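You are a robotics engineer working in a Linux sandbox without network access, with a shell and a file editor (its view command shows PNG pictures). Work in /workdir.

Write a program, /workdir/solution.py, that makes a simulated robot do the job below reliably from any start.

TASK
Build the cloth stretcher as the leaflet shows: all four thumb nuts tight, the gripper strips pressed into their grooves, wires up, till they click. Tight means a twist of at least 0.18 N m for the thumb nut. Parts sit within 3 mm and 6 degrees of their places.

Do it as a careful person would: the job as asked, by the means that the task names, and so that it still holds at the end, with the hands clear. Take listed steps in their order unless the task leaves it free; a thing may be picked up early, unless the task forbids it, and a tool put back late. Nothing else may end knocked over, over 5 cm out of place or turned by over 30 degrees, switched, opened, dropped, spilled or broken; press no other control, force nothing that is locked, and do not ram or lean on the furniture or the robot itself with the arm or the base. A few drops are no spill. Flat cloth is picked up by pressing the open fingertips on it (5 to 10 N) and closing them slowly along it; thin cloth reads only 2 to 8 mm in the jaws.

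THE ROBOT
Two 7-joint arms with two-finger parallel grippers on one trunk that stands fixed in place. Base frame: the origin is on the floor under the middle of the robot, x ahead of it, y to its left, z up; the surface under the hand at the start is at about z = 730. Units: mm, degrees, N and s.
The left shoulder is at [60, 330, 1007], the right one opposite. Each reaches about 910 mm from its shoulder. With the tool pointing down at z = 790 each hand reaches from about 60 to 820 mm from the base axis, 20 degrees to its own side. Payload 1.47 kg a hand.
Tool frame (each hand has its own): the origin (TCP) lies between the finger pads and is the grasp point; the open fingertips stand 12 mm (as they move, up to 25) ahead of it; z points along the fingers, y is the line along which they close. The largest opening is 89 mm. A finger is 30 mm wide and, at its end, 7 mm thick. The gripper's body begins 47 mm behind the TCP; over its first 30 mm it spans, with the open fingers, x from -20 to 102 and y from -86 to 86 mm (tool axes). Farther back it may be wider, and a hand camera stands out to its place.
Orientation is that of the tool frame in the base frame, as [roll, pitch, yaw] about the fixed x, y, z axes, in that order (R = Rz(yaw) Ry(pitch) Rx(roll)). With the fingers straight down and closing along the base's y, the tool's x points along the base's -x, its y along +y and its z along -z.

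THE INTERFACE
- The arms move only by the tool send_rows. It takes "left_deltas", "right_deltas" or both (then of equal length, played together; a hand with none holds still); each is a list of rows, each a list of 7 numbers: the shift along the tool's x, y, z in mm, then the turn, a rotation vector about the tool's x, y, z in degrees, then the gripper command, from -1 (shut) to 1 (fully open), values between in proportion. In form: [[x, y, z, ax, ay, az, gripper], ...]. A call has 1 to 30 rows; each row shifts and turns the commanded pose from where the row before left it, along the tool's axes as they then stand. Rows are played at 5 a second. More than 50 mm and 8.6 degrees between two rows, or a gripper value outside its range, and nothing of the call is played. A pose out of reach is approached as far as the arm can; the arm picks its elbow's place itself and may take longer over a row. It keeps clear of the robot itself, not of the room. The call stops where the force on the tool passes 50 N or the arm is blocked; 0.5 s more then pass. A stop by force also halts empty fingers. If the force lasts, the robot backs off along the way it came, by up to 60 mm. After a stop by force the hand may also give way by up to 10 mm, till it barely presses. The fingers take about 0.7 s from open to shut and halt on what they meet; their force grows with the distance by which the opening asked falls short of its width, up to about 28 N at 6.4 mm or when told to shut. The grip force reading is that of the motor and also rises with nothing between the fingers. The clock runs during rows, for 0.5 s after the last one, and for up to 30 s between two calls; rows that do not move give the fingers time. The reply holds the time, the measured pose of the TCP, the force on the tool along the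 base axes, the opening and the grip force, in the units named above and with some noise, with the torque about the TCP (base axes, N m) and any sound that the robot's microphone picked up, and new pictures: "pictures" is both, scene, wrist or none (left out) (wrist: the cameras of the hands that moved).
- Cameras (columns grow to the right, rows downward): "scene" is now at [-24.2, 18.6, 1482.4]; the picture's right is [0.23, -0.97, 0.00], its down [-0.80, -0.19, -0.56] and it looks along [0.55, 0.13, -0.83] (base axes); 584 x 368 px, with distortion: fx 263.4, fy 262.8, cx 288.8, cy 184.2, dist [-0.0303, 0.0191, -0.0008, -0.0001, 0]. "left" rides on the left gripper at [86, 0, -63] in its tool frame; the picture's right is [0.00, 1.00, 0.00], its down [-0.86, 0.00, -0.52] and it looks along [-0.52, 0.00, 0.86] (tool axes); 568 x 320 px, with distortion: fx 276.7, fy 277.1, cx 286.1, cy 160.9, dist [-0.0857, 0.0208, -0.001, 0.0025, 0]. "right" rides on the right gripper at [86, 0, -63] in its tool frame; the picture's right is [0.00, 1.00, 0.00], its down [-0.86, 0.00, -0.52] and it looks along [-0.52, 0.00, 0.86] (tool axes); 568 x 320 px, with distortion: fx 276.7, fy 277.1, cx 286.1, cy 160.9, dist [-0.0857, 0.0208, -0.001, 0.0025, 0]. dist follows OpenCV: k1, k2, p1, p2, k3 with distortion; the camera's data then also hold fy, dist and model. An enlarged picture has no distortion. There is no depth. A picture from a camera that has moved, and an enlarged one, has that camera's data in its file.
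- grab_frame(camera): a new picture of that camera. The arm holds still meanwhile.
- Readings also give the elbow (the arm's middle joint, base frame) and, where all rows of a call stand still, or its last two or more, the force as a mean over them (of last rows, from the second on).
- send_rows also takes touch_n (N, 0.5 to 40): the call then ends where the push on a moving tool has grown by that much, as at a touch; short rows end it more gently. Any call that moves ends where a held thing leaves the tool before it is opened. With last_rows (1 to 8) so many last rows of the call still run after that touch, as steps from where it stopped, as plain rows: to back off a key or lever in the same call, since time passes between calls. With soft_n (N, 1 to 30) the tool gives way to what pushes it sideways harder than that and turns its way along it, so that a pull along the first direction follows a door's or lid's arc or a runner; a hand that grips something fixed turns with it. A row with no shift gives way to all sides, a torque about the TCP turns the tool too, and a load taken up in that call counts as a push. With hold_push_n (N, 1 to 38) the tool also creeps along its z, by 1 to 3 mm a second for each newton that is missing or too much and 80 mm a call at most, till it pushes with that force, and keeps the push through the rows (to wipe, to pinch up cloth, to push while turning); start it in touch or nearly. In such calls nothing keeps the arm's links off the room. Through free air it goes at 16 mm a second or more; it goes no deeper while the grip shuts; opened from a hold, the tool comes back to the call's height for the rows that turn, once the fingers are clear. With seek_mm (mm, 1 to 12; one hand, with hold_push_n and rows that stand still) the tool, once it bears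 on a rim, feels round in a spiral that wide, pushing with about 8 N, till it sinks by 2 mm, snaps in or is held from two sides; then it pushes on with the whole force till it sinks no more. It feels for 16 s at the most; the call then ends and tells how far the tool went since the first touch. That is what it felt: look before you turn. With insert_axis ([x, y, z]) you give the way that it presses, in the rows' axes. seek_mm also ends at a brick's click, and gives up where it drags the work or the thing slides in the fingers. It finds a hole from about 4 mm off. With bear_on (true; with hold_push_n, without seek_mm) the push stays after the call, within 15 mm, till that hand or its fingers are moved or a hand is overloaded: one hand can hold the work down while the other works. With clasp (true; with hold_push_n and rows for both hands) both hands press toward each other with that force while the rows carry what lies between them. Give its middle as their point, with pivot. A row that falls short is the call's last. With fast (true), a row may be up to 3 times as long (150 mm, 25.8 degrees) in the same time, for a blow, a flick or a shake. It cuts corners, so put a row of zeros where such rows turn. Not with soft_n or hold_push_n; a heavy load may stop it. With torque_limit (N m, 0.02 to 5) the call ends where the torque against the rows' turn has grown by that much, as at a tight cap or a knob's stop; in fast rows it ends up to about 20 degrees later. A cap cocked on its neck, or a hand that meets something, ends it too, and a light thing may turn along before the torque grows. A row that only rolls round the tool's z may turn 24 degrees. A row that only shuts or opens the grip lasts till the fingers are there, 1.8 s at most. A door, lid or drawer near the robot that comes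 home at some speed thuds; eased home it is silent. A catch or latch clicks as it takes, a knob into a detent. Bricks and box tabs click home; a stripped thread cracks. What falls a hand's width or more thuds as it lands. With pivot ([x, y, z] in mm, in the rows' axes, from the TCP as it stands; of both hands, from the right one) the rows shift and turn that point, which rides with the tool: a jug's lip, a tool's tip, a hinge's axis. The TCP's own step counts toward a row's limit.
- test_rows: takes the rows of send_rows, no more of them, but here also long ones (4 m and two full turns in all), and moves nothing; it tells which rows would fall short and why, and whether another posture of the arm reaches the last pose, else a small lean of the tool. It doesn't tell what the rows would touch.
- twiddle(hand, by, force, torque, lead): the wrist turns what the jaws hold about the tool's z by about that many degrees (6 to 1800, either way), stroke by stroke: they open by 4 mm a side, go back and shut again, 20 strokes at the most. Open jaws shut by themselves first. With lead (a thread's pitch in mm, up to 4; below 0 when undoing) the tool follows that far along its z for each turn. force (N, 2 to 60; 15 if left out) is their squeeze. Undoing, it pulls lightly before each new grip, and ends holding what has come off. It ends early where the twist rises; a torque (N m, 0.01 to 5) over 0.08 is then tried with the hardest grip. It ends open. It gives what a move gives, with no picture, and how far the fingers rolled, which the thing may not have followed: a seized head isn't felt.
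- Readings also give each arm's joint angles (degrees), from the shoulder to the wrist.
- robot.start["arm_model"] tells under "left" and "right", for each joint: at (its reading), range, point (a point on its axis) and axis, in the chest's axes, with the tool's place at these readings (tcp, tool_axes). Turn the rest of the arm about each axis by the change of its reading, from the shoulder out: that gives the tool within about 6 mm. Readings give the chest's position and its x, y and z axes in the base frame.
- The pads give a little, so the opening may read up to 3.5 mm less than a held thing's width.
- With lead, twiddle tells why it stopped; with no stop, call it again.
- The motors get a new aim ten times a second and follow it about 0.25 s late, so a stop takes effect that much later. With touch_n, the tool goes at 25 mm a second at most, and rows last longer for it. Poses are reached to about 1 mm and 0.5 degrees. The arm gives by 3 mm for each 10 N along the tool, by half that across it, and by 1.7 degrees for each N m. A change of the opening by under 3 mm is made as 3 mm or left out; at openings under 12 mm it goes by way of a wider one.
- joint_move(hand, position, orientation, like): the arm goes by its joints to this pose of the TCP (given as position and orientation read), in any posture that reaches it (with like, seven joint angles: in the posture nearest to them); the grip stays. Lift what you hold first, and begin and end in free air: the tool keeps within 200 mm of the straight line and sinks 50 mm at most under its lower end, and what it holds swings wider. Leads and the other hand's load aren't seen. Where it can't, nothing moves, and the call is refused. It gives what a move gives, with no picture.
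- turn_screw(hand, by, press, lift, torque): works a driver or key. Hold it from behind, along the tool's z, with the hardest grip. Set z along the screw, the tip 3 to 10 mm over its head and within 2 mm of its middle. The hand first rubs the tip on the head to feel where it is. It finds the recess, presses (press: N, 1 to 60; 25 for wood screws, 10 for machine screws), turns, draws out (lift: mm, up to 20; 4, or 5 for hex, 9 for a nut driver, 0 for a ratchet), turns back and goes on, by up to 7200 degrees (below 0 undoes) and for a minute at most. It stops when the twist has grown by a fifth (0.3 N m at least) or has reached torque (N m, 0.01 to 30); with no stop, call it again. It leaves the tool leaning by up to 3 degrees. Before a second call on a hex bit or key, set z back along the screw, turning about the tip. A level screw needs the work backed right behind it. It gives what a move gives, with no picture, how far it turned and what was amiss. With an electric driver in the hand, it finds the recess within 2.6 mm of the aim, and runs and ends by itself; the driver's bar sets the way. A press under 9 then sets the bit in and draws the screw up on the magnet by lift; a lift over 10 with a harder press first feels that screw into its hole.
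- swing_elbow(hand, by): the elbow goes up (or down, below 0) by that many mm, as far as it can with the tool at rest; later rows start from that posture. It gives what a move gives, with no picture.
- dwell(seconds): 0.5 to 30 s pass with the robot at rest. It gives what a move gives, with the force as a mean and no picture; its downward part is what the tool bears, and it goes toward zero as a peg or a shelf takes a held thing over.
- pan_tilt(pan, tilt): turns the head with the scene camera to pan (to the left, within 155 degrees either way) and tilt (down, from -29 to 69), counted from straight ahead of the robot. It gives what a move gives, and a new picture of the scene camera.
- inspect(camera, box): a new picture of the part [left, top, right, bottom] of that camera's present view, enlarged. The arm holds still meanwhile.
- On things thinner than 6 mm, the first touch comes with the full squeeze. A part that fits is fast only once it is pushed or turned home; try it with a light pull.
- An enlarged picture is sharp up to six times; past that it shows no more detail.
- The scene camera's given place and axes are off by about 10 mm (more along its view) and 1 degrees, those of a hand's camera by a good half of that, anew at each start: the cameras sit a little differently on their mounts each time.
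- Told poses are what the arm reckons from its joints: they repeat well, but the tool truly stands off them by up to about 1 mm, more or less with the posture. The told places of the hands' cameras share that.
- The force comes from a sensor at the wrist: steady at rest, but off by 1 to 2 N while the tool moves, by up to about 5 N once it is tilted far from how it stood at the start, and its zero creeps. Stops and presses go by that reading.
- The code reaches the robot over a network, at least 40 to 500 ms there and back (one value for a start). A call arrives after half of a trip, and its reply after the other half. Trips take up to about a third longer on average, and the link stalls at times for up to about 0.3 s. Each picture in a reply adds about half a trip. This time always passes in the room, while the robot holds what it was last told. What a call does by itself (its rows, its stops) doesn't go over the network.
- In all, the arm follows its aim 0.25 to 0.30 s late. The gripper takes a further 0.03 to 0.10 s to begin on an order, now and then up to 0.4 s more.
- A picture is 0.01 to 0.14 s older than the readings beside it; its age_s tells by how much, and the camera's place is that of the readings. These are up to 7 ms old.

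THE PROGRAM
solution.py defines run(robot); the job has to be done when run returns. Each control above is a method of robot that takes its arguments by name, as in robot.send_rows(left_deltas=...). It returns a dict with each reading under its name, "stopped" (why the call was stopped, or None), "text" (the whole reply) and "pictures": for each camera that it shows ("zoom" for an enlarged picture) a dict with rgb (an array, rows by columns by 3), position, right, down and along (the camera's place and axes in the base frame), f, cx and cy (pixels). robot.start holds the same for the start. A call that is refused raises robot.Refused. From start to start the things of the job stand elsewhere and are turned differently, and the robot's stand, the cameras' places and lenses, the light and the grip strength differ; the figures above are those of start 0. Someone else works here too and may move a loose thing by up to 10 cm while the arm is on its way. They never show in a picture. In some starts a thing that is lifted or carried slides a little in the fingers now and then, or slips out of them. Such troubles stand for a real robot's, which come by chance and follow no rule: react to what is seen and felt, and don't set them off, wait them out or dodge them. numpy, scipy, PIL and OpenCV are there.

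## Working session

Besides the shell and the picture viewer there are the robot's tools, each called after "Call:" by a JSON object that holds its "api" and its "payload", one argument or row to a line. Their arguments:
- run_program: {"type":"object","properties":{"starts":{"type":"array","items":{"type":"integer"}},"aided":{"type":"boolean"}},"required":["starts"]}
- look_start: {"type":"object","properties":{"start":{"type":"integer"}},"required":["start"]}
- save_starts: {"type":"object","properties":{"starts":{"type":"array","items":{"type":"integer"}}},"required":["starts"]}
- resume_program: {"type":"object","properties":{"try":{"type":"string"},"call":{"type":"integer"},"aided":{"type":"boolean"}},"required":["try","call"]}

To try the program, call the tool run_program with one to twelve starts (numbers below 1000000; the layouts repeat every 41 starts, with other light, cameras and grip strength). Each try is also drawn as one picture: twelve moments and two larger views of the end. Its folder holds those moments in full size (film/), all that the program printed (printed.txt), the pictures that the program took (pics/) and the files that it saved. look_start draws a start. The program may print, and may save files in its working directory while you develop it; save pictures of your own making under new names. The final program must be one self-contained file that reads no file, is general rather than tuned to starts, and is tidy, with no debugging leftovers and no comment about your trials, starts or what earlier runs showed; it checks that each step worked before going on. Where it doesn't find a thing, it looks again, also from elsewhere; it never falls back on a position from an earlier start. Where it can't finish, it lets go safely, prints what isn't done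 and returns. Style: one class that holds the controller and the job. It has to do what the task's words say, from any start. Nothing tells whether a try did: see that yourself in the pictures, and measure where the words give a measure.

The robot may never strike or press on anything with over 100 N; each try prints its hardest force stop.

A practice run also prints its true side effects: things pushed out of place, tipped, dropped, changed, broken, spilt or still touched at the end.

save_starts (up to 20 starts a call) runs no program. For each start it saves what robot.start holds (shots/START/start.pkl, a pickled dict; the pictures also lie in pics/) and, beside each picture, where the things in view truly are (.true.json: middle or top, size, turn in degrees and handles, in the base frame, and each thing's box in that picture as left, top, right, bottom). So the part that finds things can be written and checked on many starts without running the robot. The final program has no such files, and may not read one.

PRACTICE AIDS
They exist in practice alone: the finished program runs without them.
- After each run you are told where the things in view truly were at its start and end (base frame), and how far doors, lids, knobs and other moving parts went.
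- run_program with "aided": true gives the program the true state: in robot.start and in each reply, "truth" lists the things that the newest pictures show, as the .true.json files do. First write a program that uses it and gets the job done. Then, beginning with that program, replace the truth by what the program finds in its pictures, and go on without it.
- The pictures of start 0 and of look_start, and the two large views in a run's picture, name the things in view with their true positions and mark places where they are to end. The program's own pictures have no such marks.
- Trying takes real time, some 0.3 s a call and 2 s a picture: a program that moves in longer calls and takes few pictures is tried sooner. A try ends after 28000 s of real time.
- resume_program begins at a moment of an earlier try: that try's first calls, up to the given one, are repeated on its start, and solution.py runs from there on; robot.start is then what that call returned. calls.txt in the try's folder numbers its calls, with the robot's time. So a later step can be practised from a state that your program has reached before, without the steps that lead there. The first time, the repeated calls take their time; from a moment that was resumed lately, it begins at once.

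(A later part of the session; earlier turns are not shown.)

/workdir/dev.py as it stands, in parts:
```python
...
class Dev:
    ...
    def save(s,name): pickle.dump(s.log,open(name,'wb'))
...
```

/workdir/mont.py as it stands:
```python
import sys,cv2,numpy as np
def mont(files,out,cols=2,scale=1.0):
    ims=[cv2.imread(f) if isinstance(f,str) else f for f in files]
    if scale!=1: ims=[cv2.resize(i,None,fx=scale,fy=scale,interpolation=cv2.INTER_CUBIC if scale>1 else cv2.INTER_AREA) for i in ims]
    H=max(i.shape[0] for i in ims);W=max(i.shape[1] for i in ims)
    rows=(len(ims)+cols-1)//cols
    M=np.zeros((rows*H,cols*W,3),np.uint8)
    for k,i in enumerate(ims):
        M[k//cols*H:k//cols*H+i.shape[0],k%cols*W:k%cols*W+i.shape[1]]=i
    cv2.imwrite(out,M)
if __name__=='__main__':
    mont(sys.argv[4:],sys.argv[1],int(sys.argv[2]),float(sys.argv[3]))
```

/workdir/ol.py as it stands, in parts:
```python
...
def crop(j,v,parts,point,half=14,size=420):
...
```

Call:
{"api": "run_program", "payload": {
  "starts": [216,217,218,219,220,221,222,223,224,225,226,227]
}}

```text
start 216: the program ran to its end; ended at 1851 s after 783 calls; force stops 0; side effects: none; picture: runs/042_start216/film.png
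truly, at the start (base frame, mm): side cheek middle [602.0, 12.0, 788.0], turned 0.0 degrees; side cheek middle [602.0, -42.0, 788.0], turned 0.0 degrees; brace middle [602.0, 361.0, 756.0], turned 0.0 degrees; cross rail middle [722.0, 518.0, 747.0], turned -90.0 degrees; cross rail middle [647.0, 518.0, 747.0], turned -90.0 degrees; side rail middle [568.0, 581.0, 747.0], turned -91.0 degrees; side rail middle [469.0, 582.0, 747.0], turned -106.0 degrees; thumb nut middle [413.0, -262.0, 737.0], turned -40.0 degrees; thumb nut middle [590.0, -196.0, 745.0], turned 158.0 degrees; thumb nut middle [445.0, -7.0, 745.0], turned 126.0 degrees; thumb nut middle [644.0, -245.0, 745.0], turned -156.0 degrees; gripper strip middle [690.0, -98.0, 746.0], turned 0.0 degrees; gripper strip middle [690.0, -148.0, 746.0], turned 0.0 degrees; gripper strip middle [408.0, 192.0, 738.0], turned -95.0 degrees; gripper strip middle [478.0, -178.0, 746.0], turned -38.0 degrees; stretcher base middle [612.0, 190.0, 747.0], turned -90.0 degrees
truly, at the end (base frame, mm): side cheek middle [613.0, 287.0, 796.0], turned -2.0 degrees; side cheek middle [606.0, 88.0, 796.0], turned -2.0 degrees; brace middle [610.0, 188.0, 775.0], turned 88.0 degrees; cross rail middle [510.0, 191.0, 825.0], turned -92.0 degrees; cross rail middle [710.0, 184.0, 825.0], turned -92.0 degrees; side rail middle [606.0, 88.0, 825.0], turned 178.0 degrees; side rail middle [614.0, 288.0, 825.0], turned 178.0 degrees; thumb nut middle [513.0, 291.0, 841.0], turned -99.0 degrees; thumb nut middle [713.0, 284.0, 841.0], turned -144.0 degrees; thumb nut middle [506.0, 92.0, 841.0], turned 41.0 degrees; thumb nut middle [706.0, 84.0, 841.0], turned -54.0 degrees; gripper strip middle [710.0, 184.0, 837.0], turned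 -92.0 degrees; gripper strip middle [606.0, 88.0, 837.0], turned -2.0 degrees; gripper strip middle [614.0, 288.0, 837.0], turned -2.0 degrees; gripper strip middle [510.0, 191.0, 837.0], turned -92.0 degrees
Trying again: the cross rail slipped out of the fingers.
The stretcher is built.

start 217: the program ran to its end; ended at 1775 s after 867 calls; force stops 0; side effects: none; picture: runs/042_start217/film.png
truly, at the start (base frame, mm): side cheek middle [552.0, -38.0, 788.0], turned 0.0 degrees; side cheek middle [552.0, -92.0, 788.0], turned 0.0 degrees; brace middle [552.0, 311.0, 756.0], turned 0.0 degrees; cross rail middle [672.0, 468.0, 747.0], turned -90.0 degrees; cross rail middle [597.0, 468.0, 747.0], turned -90.0 degrees; side rail middle [522.0, 468.0, 747.0], turned -90.0 degrees; side rail middle [447.0, 468.0, 747.0], turned -90.0 degrees; thumb nut middle [406.0, -86.0, 745.0], turned 34.0 degrees; thumb nut middle [862.0, -148.0, 737.0], turned -130.0 degrees; thumb nut middle [741.0, -242.0, 737.0], turned -82.0 degrees; thumb nut middle [768.0, -188.0, 737.0], turned 63.0 degrees; gripper strip middle [640.0, -148.0, 746.0], turned 0.0 degrees; gripper strip middle [640.0, -198.0, 746.0], turned 0.0 degrees; gripper strip middle [693.0, -353.0, 738.0], turned -15.0 degrees; gripper strip middle [479.0, -145.0, 746.0], turned 3.0 degrees; stretcher base middle [562.0, 140.0, 747.0], turned -90.0 degrees
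truly, at the end (base frame, mm): side cheek middle [563.0, 238.0, 796.0], turned 0.0 degrees; side cheek middle [563.0, 38.0, 796.0], turned 0.0 degrees; brace middle [563.0, 138.0, 775.0], turned -90.0 degrees; cross rail middle [463.0, 138.0, 825.0], turned 90.0 degrees; cross rail middle [664.0, 138.0, 825.0], turned -90.0 degrees; side rail middle [564.0, 38.0, 825.0], turned 180.0 degrees; side rail middle [564.0, 238.0, 825.0], turned 180.0 degrees; thumb nut middle [663.0, 238.0, 841.0], turned 149.0 degrees; thumb nut middle [663.0, 38.0, 841.0], turned -7.0 degrees; thumb nut middle [463.0, 38.0, 841.0], turned -5.0 degrees; thumb nut middle [463.0, 239.0, 841.0], turned -136.0 degrees; gripper strip middle [564.0, 38.0, 837.0], turned 180.0 degrees; gripper strip middle [463.0, 138.0, 837.0], turned 90.0 degrees; gripper strip middle [664.0, 138.0, 837.0], turned 90.0 degrees; gripper strip middle [564.0, 238.0, 837.0], turned 0.0 degrees; yellow t-shirt middle [565.0, -710.0, 732.0], its own corners (two of the hem, then the upper outer ends) [[383.0, -845.0, 732.0], [383.0, -576.0, 735.0], [653.0, -501.0, 733.0], [653.0, -919.0, 733.0]], the middle of its top edge [726.0, -710.0, 732.0], 100% lying open
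Trying again: the strip does not sit in its place.
The stretcher is built.

start 218: the program ran to its end; ended at 1800 s after 842 calls; force stops 0; side effects: none; picture: runs/042_start218/film.png
truly, at the start (base frame, mm): side cheek middle [652.0, -38.0, 788.0], turned 0.0 degrees; side cheek middle [652.0, -92.0, 788.0], turned 0.0 degrees; brace middle [652.0, 311.0, 756.0], turned 0.0 degrees; cross rail middle [772.0, 468.0, 747.0], turned -90.0 degrees; cross rail middle [697.0, 468.0, 747.0], turned -90.0 degrees; side rail middle [622.0, 468.0, 747.0], turned -90.0 degrees; side rail middle [547.0, 468.0, 747.0], turned -90.0 degrees; thumb nut middle [609.0, -237.0, 745.0], turned -142.0 degrees; thumb nut middle [822.0, -22.0, 745.0], turned 12.0 degrees; thumb nut middle [690.0, -308.0, 745.0], turned 157.0 degrees; thumb nut middle [594.0, -377.0, 737.0], turned -135.0 degrees; gripper strip middle [740.0, -148.0, 746.0], turned 0.0 degrees; gripper strip middle [740.0, -198.0, 746.0], turned 0.0 degrees; gripper strip middle [484.0, 93.0, 746.0], turned 114.0 degrees; gripper strip middle [564.0, -198.0, 746.0], turned 0.0 degrees
truly, at the end (base frame, mm): side cheek middle [656.0, 244.0, 796.0], turned 0.0 degrees; side cheek middle [659.0, 44.0, 796.0], turned 0.0 degrees; brace middle [658.0, 144.0, 775.0], turned 91.0 degrees; cross rail middle [757.0, 145.0, 825.0], turned 90.0 degrees; cross rail middle [557.0, 143.0, 825.0], turned -90.0 degrees; side rail middle [658.0, 44.0, 825.0], turned -180.0 degrees; side rail middle [656.0, 244.0, 825.0], turned -180.0 degrees; thumb nut middle [559.0, 43.0, 841.0], turned -36.0 degrees; thumb nut middle [759.0, 45.0, 841.0], turned 158.0 degrees; thumb nut middle [756.0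, 244.0, 841.0], turned -169.0 degrees; thumb nut middle [556.0, 243.0, 841.0], turned -150.0 degrees; gripper strip middle [656.0, 244.0, 837.0], turned -180.0 degrees; gripper strip middle [757.0, 145.0, 837.0], turned 90.0 degrees; gripper strip middle [658.0, 44.0, 837.0], turned -180.0 degrees; gripper strip middle [557.0, 143.0, 837.0], turned 90.0 degrees
The stretcher is built.

start 219: the program ran to its end; ended at 2051 s after 893 calls; force stops 0; side effects: none; picture: runs/042_start219/film.png
truly, at the start (base frame, mm): side cheek middle [502.0, -138.0, 788.0], turned 0.0 degrees; side cheek middle [502.0, -192.0, 788.0], turned 0.0 degrees; brace middle [502.0, 211.0, 756.0], turned 0.0 degrees; cross rail middle [737.0, 448.0, 739.0], turned -68.0 degrees; cross rail middle [547.0, 368.0, 747.0], turned -90.0 degrees; side rail middle [472.0, 368.0, 747.0], turned -90.0 degrees; side rail middle [372.0, 374.0, 747.0], turned -86.0 degrees; thumb nut middle [451.0, -431.0, 737.0], turned 40.0 degrees; thumb nut middle [640.0, -372.0, 745.0], turned -91.0 degrees; thumb nut middle [552.0, -331.0, 745.0], turned 90.0 degrees; thumb nut middle [440.0, -480.0, 737.0], turned -1.0 degrees; gripper strip middle [590.0, -248.0, 746.0], turned 0.0 degrees; gripper strip middle [590.0, -298.0, 746.0], turned 0.0 degrees; gripper strip middle [352.0, -263.0, 746.0], turned 88.0 degrees; gripper strip middle [319.0, -59.0, 743.0], turned 82.0 degrees; stretcher base middle [512.0, 40.0, 747.0], turned -90.0 degrees
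truly, at the end (base frame, mm): side cheek middle [512.0, 138.0, 796.0], turned 0.0 degrees; side cheek middle [512.0, -62.0, 796.0], turned 0.0 degrees; brace middle [512.0, 37.0, 775.0], turned -90.0 degrees; cross rail middle [412.0, 38.0, 825.0], turned 90.0 degrees; cross rail middle [612.0, 37.0, 825.0], turned -90.0 degrees; side rail middle [512.0, -63.0, 825.0], turned -180.0 degrees; side rail middle [511.0, 138.0, 825.0], turned -180.0 degrees; thumb nut middle [612.0, 138.0, 841.0], turned -109.0 degrees; thumb nut middle [612.0, -62.0, 841.0], turned -95.0 degrees; thumb nut middle [412.0, -63.0, 841.0], turned 14.0 degrees; thumb nut middle [412.0, 137.0, 841.0], turned -46.0 degrees; gripper strip middle [511.0, 138.0, 837.0], turned 0.0 degrees; gripper strip middle [512.0, -63.0, 837.0], turned 0.0 degrees; gripper strip middle [612.0, 37.0, 837.0], turned 90.0 degrees; gripper strip middle [412.0, 38.0, 837.0], turned -90.0 degrees; yellow t-shirt middle [515.0, -810.0, 732.0], its own corners (two of the hem, then the upper outer ends) [[333.0, -945.0, 732.0], [333.0, -676.0, 735.0], [603.0, -601.0, 733.0], [603.0, -1019.0, 733.0]], the middle of its top edge [676.0, -810.0, 732.0], 100% lying open
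The stretcher is built.

start 220: the program ran to its end; ended at 1973 s after 814 calls; force stops 0; side effects: none; picture: runs/042_start220/film.png
truly, at the start (base frame, mm): side cheek middle [502.0, -88.0, 788.0], turned 0.0 degrees; side cheek middle [502.0, -142.0, 788.0], turned 0.0 degrees; brace middle [502.0, 261.0, 756.0], turned 0.0 degrees; cross rail middle [688.0, 437.0, 746.0], turned 61.0 degrees; cross rail middle [547.0, 418.0, 747.0], turned -90.0 degrees; side rail middle [472.0, 418.0, 747.0], turned -90.0 degrees; side rail middle [386.0, 445.0, 747.0], turned 86.0 degrees; thumb nut middle [720.0, -274.0, 737.0], turned -38.0 degrees; thumb nut middle [381.0, -290.0, 745.0], turned 63.0 degrees; thumb nut middle [399.0, -369.0, 741.0], turned 28.0 degrees; thumb nut middle [595.0, -348.0, 745.0], turned -10.0 degrees; gripper strip middle [590.0, -198.0, 746.0], turned 0.0 degrees; gripper strip middle [590.0, -248.0, 746.0], turned 0.0 degrees; gripper strip middle [414.0, -198.0, 746.0], turned 0.0 degrees; gripper strip middle [329.0, -20.0, 746.0], turned 110.0 degrees; stretcher base middle [512.0, 90.0, 747.0], turned -90.0 degrees
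truly, at the end (base frame, mm): side cheek middle [514.0, 188.0, 796.0], turned 0.0 degrees; side cheek middle [512.0, -12.0, 796.0], turned 0.0 degrees; brace middle [513.0, 88.0, 775.0], turned -91.0 degrees; cross rail middle [413.0, 88.0, 825.0], turned -91.0 degrees; cross rail middle [613.0, 87.0, 825.0], turned 89.0 degrees; side rail middle [514.0, 188.0, 825.0], turned 180.0 degrees; side rail middle [511.0, -12.0, 825.0], turned 0.0 degrees; thumb nut middle [414.0, 189.0, 841.0], turned -5.0 degrees; thumb nut middle [412.0, -11.0, 841.0], turned 88.0 degrees; thumb nut middle [614.0, 187.0, 841.0], turned 166.0 degrees; thumb nut middle [612.0, -12.0, 841.0], turned 13.0 degrees; gripper strip middle [413.0, 88.0, 837.0], turned 89.0 degrees; gripper strip middle [613.0, 87.0, 837.0], turned 89.0 degrees; gripper strip middle [514.0, 188.0, 837.0], turned 0.0 degrees; gripper strip middle [511.0, -12.0, 837.0], turned 0.0 degrees; yellow t-shirt middle [515.0, -760.0, 732.0], its own corners (two of the hem, then the upper outer ends) [[333.0, -895.0, 732.0], [333.0, -626.0, 735.0], [603.0, -551.0, 733.0], [603.0, -969.0, 733.0]], the middle of its top edge [676.0, -760.0, 732.0], 100% lying open
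Trying again: the nut slipped out of the fingers.
Trying again: the nut slipped out of the fingers.
The stretcher is built.

start 221: the program ran to its end; ended at 1747 s after 860 calls; force stops 0; side effects: none; picture: runs/042_start221/film.png
truly, at the start (base frame, mm): side cheek middle [652.0, -38.0, 788.0], turned 0.0 degrees; side cheek middle [652.0, -92.0, 788.0], turned 0.0 degrees; brace middle [652.0, 311.0, 756.0], turned 0.0 degrees; cross rail middle [772.0, 468.0, 747.0], turned -90.0 degrees; cross rail middle [697.0, 468.0, 747.0], turned -90.0 degrees; side rail middle [622.0, 468.0, 747.0], turned -90.0 degrees; side rail middle [547.0, 468.0, 747.0], turned -90.0 degrees; thumb nut middle [498.0, -39.0, 745.0], turned -13.0 degrees; thumb nut middle [865.0, -219.0, 737.0], turned -166.0 degrees; thumb nut middle [555.0, -137.0, 745.0], turned -84.0 degrees; thumb nut middle [759.0, -288.0, 745.0], turned 32.0 degrees; gripper strip middle [740.0, -148.0, 746.0], turned 0.0 degrees; gripper strip middle [740.0, -198.0, 746.0], turned 0.0 degrees; gripper strip middle [551.0, -379.0, 738.0], turned -163.0 degrees; gripper strip middle [708.0, -302.0, 746.0], turned 90.0 degrees; yellow t-shirt middle [665.0, -710.0, 732.0], its own corners (two of the hem, then the upper outer ends) [[483.0, -845.0, 732.0], [483.0, -576.0, 735.0], [753.0, -501.0, 733.0], [753.0, -919.0, 733.0]], the middle of its top edge [826.0, -710.0, 732.0], 100% lying open
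truly, at the end (base frame, mm): side cheek middle [662.0, 241.0, 796.0], turned -2.0 degrees; side cheek middle [653.0, 42.0, 796.0], turned -3.0 degrees; brace middle [658.0, 141.0, 775.0], turned 88.0 degrees; cross rail middle [758.0, 137.0, 825.0], turned 88.0 degrees; cross rail middle [558.0, 146.0, 825.0], turned -92.0 degrees; side rail middle [654.0, 42.0, 825.0], turned 177.0 degrees; side rail middle [662.0, 241.0, 825.0], turned 177.0 degrees; thumb nut middle [554.0, 46.0, 841.0], turned 77.0 degrees; thumb nut middle [753.0, 37.0, 841.0], turned -33.0 degrees; thumb nut middle [562.0, 245.0, 841.0], turned 17.0 degrees; thumb nut middle [762.0, 237.0, 841.0], turned -134.0 degrees; gripper strip middle [654.0, 42.0, 837.0], turned -3.0 degrees; gripper strip middle [662.0, 241.0, 837.0], turned -3.0 degrees; gripper strip middle [558.0, 146.0, 837.0], turned -92.0 degrees; gripper strip middle [758.0, 137.0, 837.0], turned -92.0 degrees
Trying again: the fingers did not close well on the nut.
The stretcher is built.

start 222: the program ran to its end; ended at 1815 s after 909 calls; force stops 0; side effects: none; picture: runs/042_start222/film.png
truly, at the start (base frame, mm): side cheek middle [652.0, -138.0, 788.0], turned 0.0 degrees; side cheek middle [652.0, -192.0, 788.0], turned 0.0 degrees; brace middle [652.0, 211.0, 756.0], turned 0.0 degrees; cross rail middle [809.0, 445.0, 747.0], turned -123.0 degrees; cross rail middle [697.0, 368.0, 747.0], turned -90.0 degrees; side rail middle [622.0, 368.0, 747.0], turned -90.0 degrees; side rail middle [547.0, 368.0, 747.0], turned -90.0 degrees; thumb nut middle [770.0, -442.0, 737.0], turned 47.0 degrees; thumb nut middle [776.0, -341.0, 745.0], turned -85.0 degrees; thumb nut middle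 [706.0, -468.0, 737.0], turned 143.0 degrees; thumb nut middle [478.0, -351.0, 745.0], turned 111.0 degrees; gripper strip middle [740.0, -248.0, 746.0], turned 0.0 degrees; gripper strip middle [659.0, -320.0, 746.0], turned -178.0 degrees; gripper strip middle [805.0, -383.0, 746.0], turned -3.0 degrees; gripper strip middle [613.0, -456.0, 742.0], turned 63.0 degrees; stretcher base middle [662.0, 40.0, 747.0], turned -90.0 degrees
truly, at the end (base frame, mm): side cheek middle [651.0, -64.0, 796.0], turned -3.0 degrees; side cheek middle [661.0, 135.0, 796.0], turned -3.0 degrees; brace middle [656.0, 36.0, 775.0], turned -93.0 degrees; cross rail middle [756.0, 31.0, 825.0], turned 87.0 degrees; cross rail middle [555.0, 42.0, 825.0], turned -93.0 degrees; side rail middle [651.0, -64.0, 825.0], turned 177.0 degrees; side rail middle [661.0, 136.0, 825.0], turned 177.0 degrees; thumb nut middle [761.0, 130.0, 841.0], turned -108.0 degrees; thumb nut middle [561.0, 141.0, 841.0], turned 45.0 degrees; thumb nut middle [751.0, -69.0, 841.0], turned -132.0 degrees; thumb nut middle [551.0, -59.0, 841.0], turned 38.0 degrees; gripper strip middle [555.0, 42.0, 837.0], turned 87.0 degrees; gripper strip middle [651.0, -64.0, 837.0], turned 177.0 degrees; gripper strip middle [756.0, 31.0, 837.0], turned 87.0 degrees; gripper strip middle [661.0, 136.0, 837.0], turned 177.0 degrees
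Trying again: the nut slipped out of the fingers.
The stretcher is built.

start 223: the program ran to its end; ended at 1783 s after 822 calls; force stops 0; side effects: none; picture: runs/042_start223/film.png
truly, at the start (base frame, mm): side cheek middle [502.0, -138.0, 788.0], turned 0.0 degrees; side cheek middle [502.0, -192.0, 788.0], turned 0.0 degrees; brace middle [502.0, 211.0, 756.0], turned 0.0 degrees; cross rail middle [728.0, 456.0, 744.0], turned 150.0 degrees; cross rail middle [547.0, 368.0, 747.0], turned -90.0 degrees; side rail middle [359.0, 378.0, 747.0], turned 90.0 degrees; side rail middle [419.0, 444.0, 747.0], turned -92.0 degrees; thumb nut middle [625.0, -416.0, 742.0], turned 54.0 degrees; thumb nut middle [400.0, -372.0, 745.0], turned 80.0 degrees; thumb nut middle [458.0, -246.0, 745.0], turned 92.0 degrees; thumb nut middle [417.0, -482.0, 737.0], turned 75.0 degrees; gripper strip middle [590.0, -248.0, 746.0], turned 0.0 degrees; gripper strip middle [590.0, -298.0, 746.0], turned 0.0 degrees; gripper strip middle [823.0, -236.0, 738.0], turned -57.0 degrees; gripper strip middle [310.0, -298.0, 738.0], turned 93.0 degrees; stretcher base middle [512.0, 40.0, 747.0], turned -90.0 degrees
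truly, at the end (base frame, mm): side cheek middle [512.0, 140.0, 796.0], turned 0.0 degrees; side cheek middle [512.0, -60.0, 796.0], turned 0.0 degrees; brace middle [512.0, 39.0, 775.0], turned -90.0 degrees; cross rail middle [412.0, 40.0, 825.0], turned 90.0 degrees; cross rail middle [613.0, 39.0, 825.0], turned -90.0 degrees; side rail middle [512.0, 140.0, 825.0], turned -180.0 degrees; side rail middle [512.0, -61.0, 825.0], turned 0.0 degrees; thumb nut middle [612.0, 139.0, 841.0], turned -44.0 degrees; thumb nut middle [612.0, -61.0, 841.0], turned 94.0 degrees; thumb nut middle [412.0, 140.0, 841.0], turned 136.0 degrees; thumb nut middle [412.0, -60.0, 841.0], turned 120.0 degrees; gripper strip middle [412.0, 40.0, 837.0], turned 90.0 degrees; gripper strip middle [512.0, 140.0, 837.0], turned 0.0 degrees; gripper strip middle [613.0, 39.0, 837.0], turned -90.0 degrees; gripper strip middle [512.0, -61.0, 837.0], turned 180.0 degrees; yellow t-shirt middle [516.0, -810.0, 732.0], its own corners (two of the hem, then the upper outer ends) [[333.0, -945.0, 732.0], [334.0, -676.0, 735.0], [603.0, -601.0, 733.0], [603.0, -1019.0, 733.0]], the middle of its top edge [676.0, -810.0, 732.0], 100% lying open
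Trying again: the left hand does not reach its goal.
Trying again: the fingers did not close well on the strip.
Trying again: the strip does not sit in its place.
The stretcher is built.

start 224: the program ran to its end; ended at 1673 s after 748 calls; force stops 0; side effects: none; picture: runs/042_start224/film.png
truly, at the start (base frame, mm): side cheek middle [652.0, -188.0, 788.0], turned 0.0 degrees; side cheek middle [652.0, -242.0, 788.0], turned 0.0 degrees; brace middle [652.0, 161.0, 756.0], turned 0.0 degrees; cross rail middle [772.0, 318.0, 747.0], turned -90.0 degrees; cross rail middle [697.0, 318.0, 747.0], turned -90.0 degrees; side rail middle [622.0, 318.0, 747.0], turned -90.0 degrees; side rail middle [547.0, 318.0, 747.0], turned -90.0 degrees; thumb nut middle [610.0, -508.0, 737.0], turned -60.0 degrees; thumb nut middle [598.0, -382.0, 745.0], turned -104.0 degrees; thumb nut middle [807.0, -405.0, 745.0], turned -45.0 degrees; thumb nut middle [599.0, -450.0, 745.0], turned -38.0 degrees; gripper strip middle [740.0, -298.0, 746.0], turned 0.0 degrees; gripper strip middle [740.0, -348.0, 746.0], turned 0.0 degrees; gripper strip middle [533.0, -294.0, 746.0], turned -165.0 degrees; gripper strip middle [499.0, -445.0, 746.0], turned -88.0 degrees; stretcher base middle [662.0, -10.0, 747.0], turned -90.0 degrees
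truly, at the end (base frame, mm): side cheek middle [658.0, -107.0, 796.0], turned 1.0 degrees; side cheek middle [655.0, 93.0, 796.0], turned 1.0 degrees; brace middle [657.0, -7.0, 775.0], turned -89.0 degrees; cross rail middle [756.0, -4.0, 825.0], turned -89.0 degrees; cross rail middle [556.0, -9.0, 825.0], turned 91.0 degrees; side rail middle [658.0, -107.0, 825.0], turned -179.0 degrees; side rail middle [655.0, 93.0, 825.0], turned -179.0 degrees; thumb nut middle [758.0, -105.0, 841.0], turned -66.0 degrees; thumb nut middle [555.0, 91.0, 841.0], turned -54.0 degrees; thumb nut middle [755.0, 95.0, 841.0], turned -121.0 degrees; thumb nut middle [559.0, -109.0, 841.0], turned 9.0 degrees; gripper strip middle [655.0, 93.0, 837.0], turned 1.0 degrees; gripper strip middle [756.0, -4.0, 837.0], turned 91.0 degrees; gripper strip middle [658.0, -107.0, 837.0], turned -179.0 degrees; gripper strip middle [556.0, -9.0, 837.0], turned -89.0 degrees
The stretcher is built.

start 225: the program ran to its end; ended at 2182 s after 903 calls; force stops 0; side effects: none; picture: runs/042_start225/film.png
truly, at the start (base frame, mm): side cheek middle [652.0, -88.0, 788.0], turned 0.0 degrees; side cheek middle [652.0, -142.0, 788.0], turned 0.0 degrees; brace middle [652.0, 261.0, 756.0], turned 0.0 degrees; cross rail middle [772.0, 418.0, 747.0], turned -90.0 degrees; cross rail middle [697.0, 418.0, 747.0], turned -90.0 degrees; side rail middle [622.0, 418.0, 747.0], turned -90.0 degrees; side rail middle [518.0, 507.0, 747.0], turned 101.0 degrees; thumb nut middle [736.0, -321.0, 745.0], turned 83.0 degrees; thumb nut middle [586.0, -401.0, 737.0], turned 153.0 degrees; thumb nut middle [811.0, -122.0, 745.0], turned 170.0 degrees; thumb nut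 middle [723.0, -412.0, 737.0], turned 41.0 degrees; gripper strip middle [740.0, -198.0, 746.0], turned 0.0 degrees; gripper strip middle [740.0, -248.0, 746.0], turned 0.0 degrees; gripper strip middle [490.0, -86.0, 746.0], turned -96.0 degrees; gripper strip middle [564.0, -248.0, 746.0], turned 0.0 degrees; yellow t-shirt middle [665.0, -760.0, 732.0], its own corners (two of the hem, then the upper outer ends) [[483.0, -895.0, 732.0], [483.0, -626.0, 735.0], [753.0, -551.0, 733.0], [753.0, -969.0, 733.0]], the middle of its top edge [826.0, -760.0, 732.0], 100% lying open
truly, at the end (base frame, mm): side cheek middle [648.0, -12.0, 796.0], turned -5.0 degrees; side cheek middle [666.0, 187.0, 796.0], turned -5.0 degrees; brace middle [657.0, 88.0, 775.0], turned 85.0 degrees; cross rail middle [757.0, 79.0, 825.0], turned -95.0 degrees; cross rail middle [557.0, 96.0, 825.0], turned 85.0 degrees; side rail middle [666.0, 187.0, 825.0], turned 175.0 degrees; side rail middle [648.0, -12.0, 825.0], turned 175.0 degrees; thumb nut middle [567.0, 196.0, 841.0], turned 88.0 degrees; thumb nut middle [548.0, -3.0, 841.0], turned 102.0 degrees; thumb nut middle [766.0, 178.0, 841.0], turned -74.0 degrees; thumb nut middle [747.0, -21.0, 841.0], turned -27.0 degrees; gripper strip middle [666.0, 187.0, 837.0], turned -5.0 degrees; gripper strip middle [757.0, 79.0, 837.0], turned 85.0 degrees; gripper strip middle [557.0, 96.0, 837.0], turned 85.0 degrees; gripper strip middle [648.0, -12.0, 837.0], turned -5.0 degrees
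Trying again: the side rail slipped out of the fingers.
Trying again: the side rail slipped out of the fingers.
Trying again: the side rail slipped out of the fingers.
Trying again: the fingers did not close well on the nut.
The stretcher is built.

start 226: the program ran to its end; ended at 1681 s after 741 calls; force stops 0; side effects: none; picture: runs/042_start226/film.png
truly, at the start (base frame, mm): side cheek middle [552.0, -138.0, 788.0], turned 0.0 degrees; side cheek middle [552.0, -192.0, 788.0], turned 0.0 degrees; brace middle [505.0, 209.0, 756.0], turned -177.0 degrees; cross rail middle [752.0, 363.0, 746.0], turned 4.0 degrees; cross rail middle [597.0, 368.0, 747.0], turned -90.0 degrees; side rail middle [479.0, 421.0, 747.0], turned 80.0 degrees; side rail middle [374.0, 428.0, 746.0], turned 93.0 degrees; thumb nut middle [858.0, -247.0, 737.0], turned 51.0 degrees; thumb nut middle [367.0, -152.0, 741.0], turned 66.0 degrees; thumb nut middle [666.0, -371.0, 745.0], turned 156.0 degrees; thumb nut middle [687.0, -451.0, 737.0], turned -66.0 degrees; gripper strip middle [640.0, -248.0, 746.0], turned 0.0 degrees; gripper strip middle [640.0, -298.0, 746.0], turned 0.0 degrees; gripper strip middle [446.0, -398.0, 746.0], turned -82.0 degrees; gripper strip middle [456.0, -301.0, 746.0], turned 0.0 degrees; stretcher base middle [562.0, 40.0, 747.0], turned -90.0 degrees
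truly, at the end (base frame, mm): side cheek middle [560.0, -60.0, 796.0], turned 1.0 degrees; side cheek middle [557.0, 140.0, 796.0], turned 1.0 degrees; brace middle [559.0, 40.0, 775.0], turned 91.0 degrees; cross rail middle [659.0, 42.0, 825.0], turned -89.0 degrees; cross rail middle [459.0, 38.0, 825.0], turned -89.0 degrees; side rail middle [557.0, 140.0, 825.0], turned 1.0 degrees; side rail middle [560.0, -60.0, 825.0], turned -179.0 degrees; thumb nut middle [457.0, 138.0, 841.0], turned 120.0 degrees; thumb nut middle [461.0, -62.0, 841.0], turned -35.0 degrees; thumb nut middle [660.0, -58.0, 841.0], turned 147.0 degrees; thumb nut middle [657.0, 142.0, 841.0], turned -170.0 degrees; gripper strip middle [459.0, 38.0, 837.0], turned 91.0 degrees; gripper strip middle [557.0, 140.0, 837.0], turned 1.0 degrees; gripper strip middle [659.0, 42.0, 837.0], turned 91.0 degrees; gripper strip middle [560.0, -60.0, 837.0], turned 1.0 degrees
The stretcher is built.

start 227: the program ran to its end; ended at 1930 s after 854 calls; force stops 0; side effects: none; picture: runs/042_start227/film.png
truly, at the start (base frame, mm): side cheek middle [502.0, -138.0, 788.0], turned 0.0 degrees; side cheek middle [502.0, -192.0, 788.0], turned 0.0 degrees; brace middle [502.0, 211.0, 756.0], turned 0.0 degrees; cross rail middle [699.0, 373.0, 745.0], turned 133.0 degrees; cross rail middle [547.0, 368.0, 747.0], turned -90.0 degrees; side rail middle [472.0, 368.0, 747.0], turned -90.0 degrees; side rail middle [360.0, 446.0, 747.0], turned 76.0 degrees; thumb nut middle [330.0, -349.0, 745.0], turned -49.0 degrees; thumb nut middle [624.0, -387.0, 745.0], turned 116.0 degrees; thumb nut middle [514.0, -471.0, 737.0], turned 169.0 degrees; thumb nut middle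 [718.0, -445.0, 737.0], turned -20.0 degrees; gripper strip middle [590.0, -248.0, 746.0], turned 0.0 degrees; gripper strip middle [590.0, -298.0, 746.0], turned 0.0 degrees; gripper strip middle [397.0, -280.0, 746.0], turned 23.0 degrees; gripper strip middle [800.0, -277.0, 738.0], turned 145.0 degrees; stretcher base middle [512.0, 40.0, 747.0], turned -90.0 degrees
truly, at the end (base frame, mm): side cheek middle [508.0, 138.0, 796.0], turned -1.0 degrees; side cheek middle [506.0, -62.0, 796.0], turned -1.0 degrees; brace middle [507.0, 38.0, 775.0], turned -91.0 degrees; cross rail middle [407.0, 39.0, 825.0], turned 90.0 degrees; cross rail middle [608.0, 37.0, 825.0], turned 89.0 degrees; side rail middle [509.0, 138.0, 825.0], turned -1.0 degrees; side rail middle [507.0, -62.0, 825.0], turned -1.0 degrees; thumb nut middle [408.0, 139.0, 841.0], turned -107.0 degrees; thumb nut middle [606.0, -63.0, 841.0], turned 139.0 degrees; thumb nut middle [406.0, -61.0, 841.0], turned 92.0 degrees; thumb nut middle [608.0, 137.0, 841.0], turned -89.0 degrees; gripper strip middle [407.0, 39.0, 837.0], turned 90.0 degrees; gripper strip middle [509.0, 138.0, 837.0], turned -1.0 degrees; gripper strip middle [507.0, -62.0, 837.0], turned -1.0 degrees; gripper strip middle [608.0, 37.0, 837.0], turned -91.0 degrees; yellow t-shirt middle [515.0, -810.0, 732.0], its own corners (two of the hem, then the upper outer ends) [[333.0, -945.0, 732.0], [333.0, -676.0, 735.0], [603.0, -601.0, 733.0], [603.0, -1019.0, 733.0]], the middle of its top edge [676.0, -810.0, 732.0], 100% lying open
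Trying again: the strip slipped out of the fingers.
The stretcher is built.
```

View /workdir/runs/042_start225/film.png

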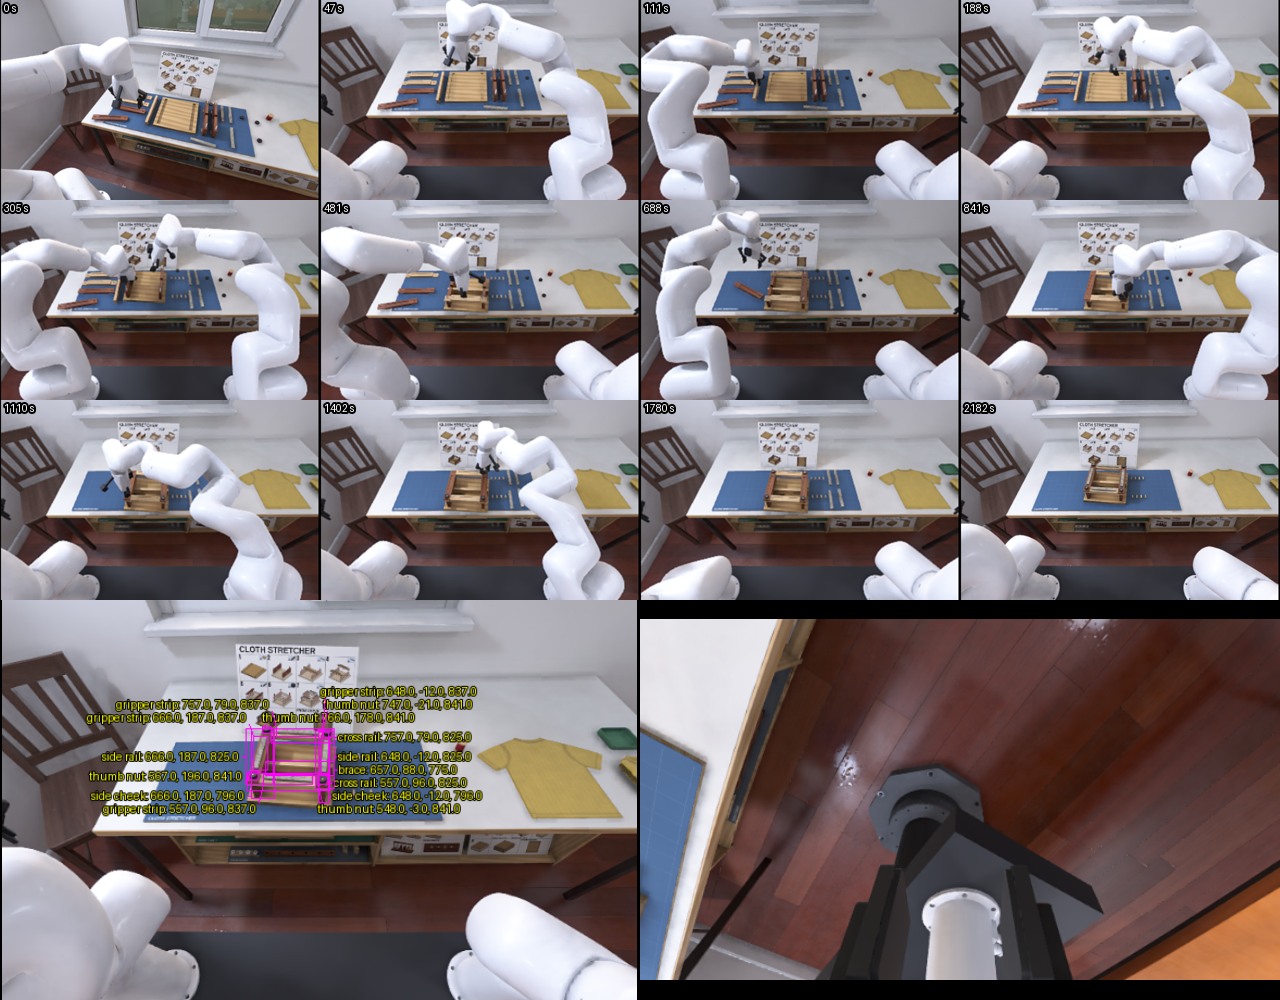

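```bash
cd /workdir; ls runs/042_start225 runs/042_start225/film; cat runs/042_start225/printed.txt; python -c "
from PIL import Image
import glob
for f in sorted(glob.glob('runs/042_start225/film/*')): print(f,Image.open(f).size)"
```

```text
runs/042_start225:
calls.txt
film
film.png
pics
printed.txt
solution.py

runs/042_start225/film:
00_0s.png
01_47s.png
02_111s.png
03_188s.png
04_305s.png
05_481s.png
06_688s.png
07_841s.png
08_1110s.png
09_1402s.png
10_1780s.png
11_2182s.png
Trying again: the side rail slipped out of the fingers.
Trying again: the side rail slipped out of the fingers.
Trying again: the side rail slipped out of the fingers.
Trying again: the fingers did not close well on the nut.
The stretcher is built.
runs/042_start225/film/00_0s.png (640, 400)
runs/042_start225/film/01_47s.png (640, 400)
runs/042_start225/film/02_111s.png (640, 400)
runs/042_start225/film/03_188s.png (640, 400)
runs/042_start225/film/04_305s.png (640, 400)
runs/042_start225/film/05_481s.png (640, 400)
runs/042_start225/film/06_688s.png (640, 400)
runs/042_start225/film/07_841s.png (640, 400)
runs/042_start225/film/08_1110s.png (640, 400)
runs/042_start225/film/09_1402s.png (640, 400)
runs/042_start225/film/10_1780s.png (640, 400)
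runs/042_start225/film/11_2182s.png (640, 400)
```

```bash
cd /workdir && python -c "
from PIL import Image
a=Image.open('runs/042_start225/film.png').convert('RGB').crop((220,700,370,830)).resize((900,780),Image.LANCZOS)
b=Image.open('runs/042_start225/film/11_2182s.png').convert('RGB').crop((220,100,370,230)).resize((900,780),Image.LANCZOS)
c=Image.new('RGB',(1800,780));c.paste(a,(0,0));c.paste(b,(900,0));c.save('/tmp/a.png')"
```

```text
(no output)
```

View /tmp/a.png

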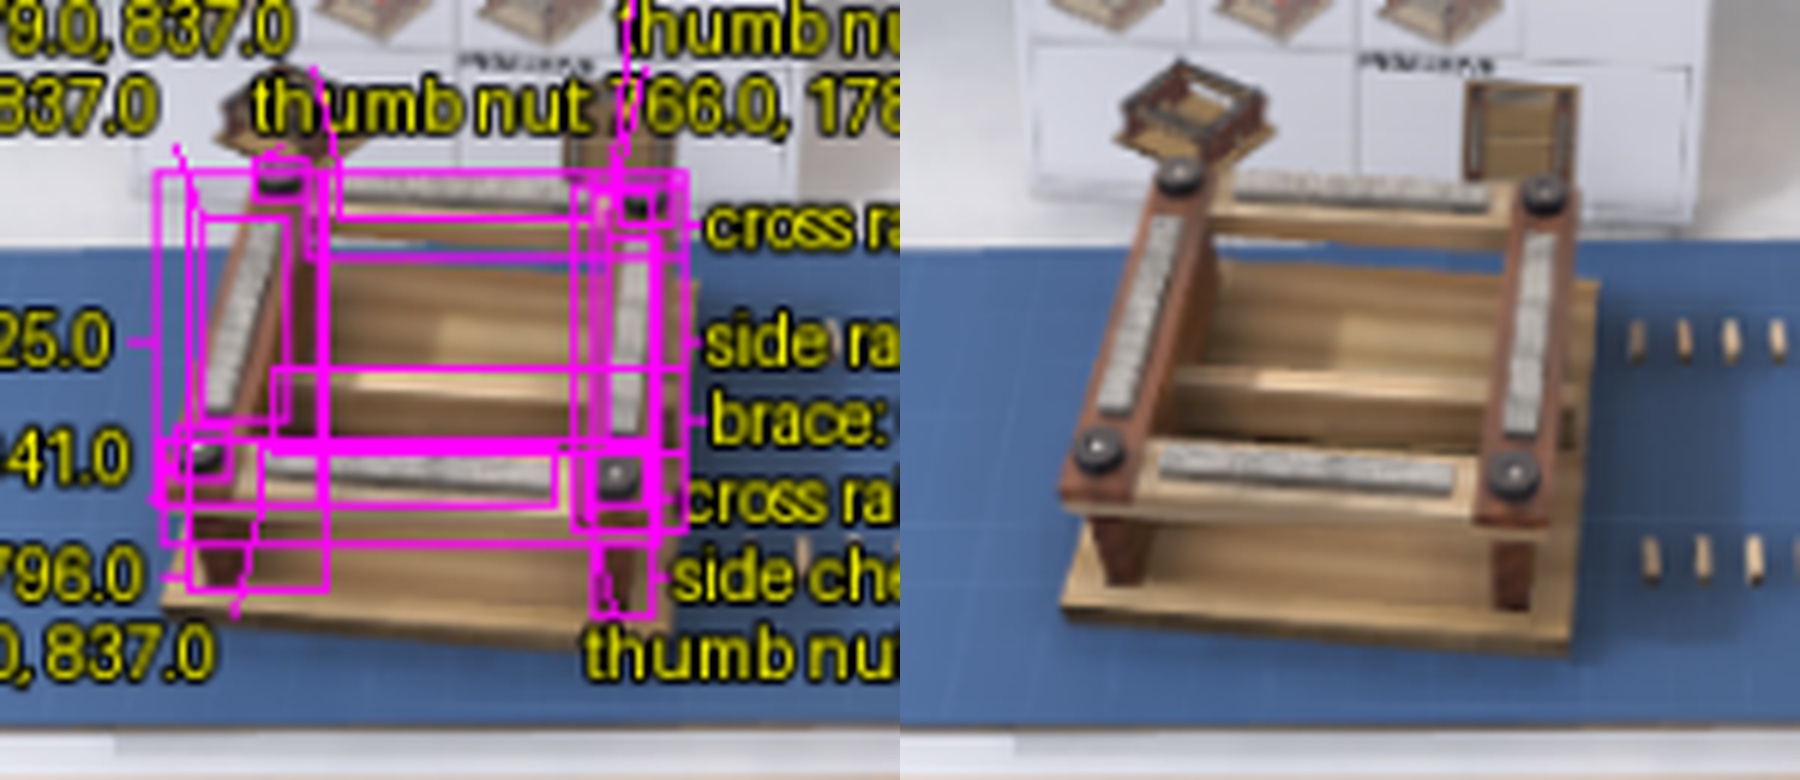

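```bash
cd /workdir && cat > endm.py <<'E'
"""for each try: the four hand pictures taken just before each strip was pressed (last per groove), plus the film's end"""
import sys,glob,os,json,cv2,numpy as np
rows=[]
for d in sorted(glob.glob(f'runs/{sys.argv[1]}_start*'),key=lambda d:int(d.split('start')[1])):
    im=cv2.imread(sorted(glob.glob(d+'/film/*.png'))[-1])
    hsv=cv2.cvtColor(im,cv2.COLOR_BGR2HSV);blue=((hsv[...,0]>98)&(hsv[...,0]<120)&(hsv[...,1]>90)&(hsv[...,2]>70)).astype(np.uint8)
    n,l,st,c=cv2.connectedComponentsWithStats(cv2.morphologyEx(blue,cv2.MORPH_CLOSE,np.ones((3,3))));k=1+st[1:,4].argmax();x,y,w,h=st[k,:4]
    cx=int(x+w*.42);cy=int(y+h*.35);cx=min(max(cx,80),560);cy=max(cy,55)
    a=cv2.resize(im[cy-55:cy+55,cx-80:cx+80],(480,330),interpolation=cv2.INTER_CUBIC);cv2.putText(a,d.split('start')[1],(4,22),0,.8,(0,0,255),2);rows.append(a)
while len(rows)%4: rows.append(rows[0]*0)
cv2.imwrite('/tmp/a.png',np.vstack([np.hstack(rows[i:i+4]) for i in range(0,len(rows),4)]))
E
python endm.py 042
```

```text
(no output)
```

View /tmp/a.png

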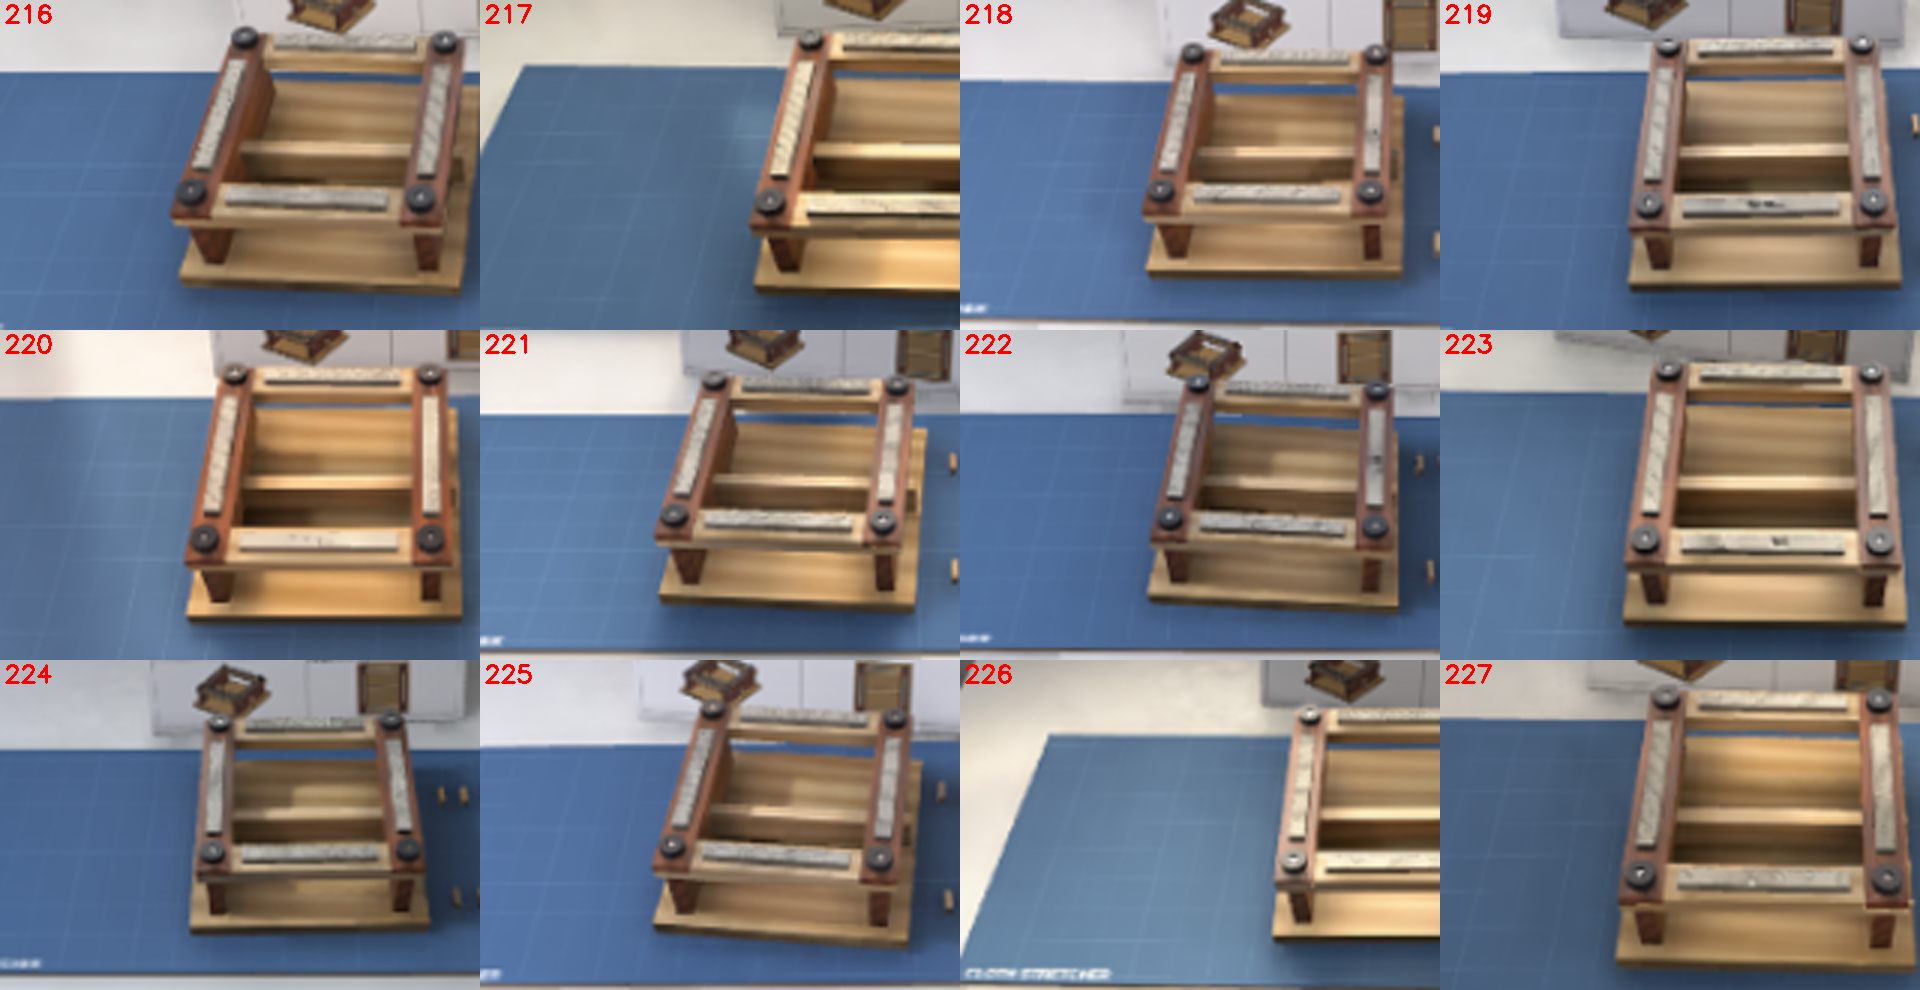

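```bash
cd /workdir && for s in 219 223; do ls runs/042_start$s/pics/*.png | awk -F/ '{print $NF}' | sort -n | tail -8 | tr '\n' ' '; echo; done; python mont.py /tmp/a.png 3 1 $(for s in 219 223; do ls runs/042_start$s/pics/*.png | awk -F/ '{print $NF}' | sort -n | tail -3 | sed "s#^#runs/042_start$s/pics/#"; done)
```

```text
927_right.png 928_zoom.png 929_zoom.png 932_right.png 933_zoom.png 934_zoom.png 937_right.png 938_zoom.png 
850_right.png 851_zoom.png 852_zoom.png 855_right.png 856_zoom.png 857_zoom.png 860_right.png 861_zoom.png 
```

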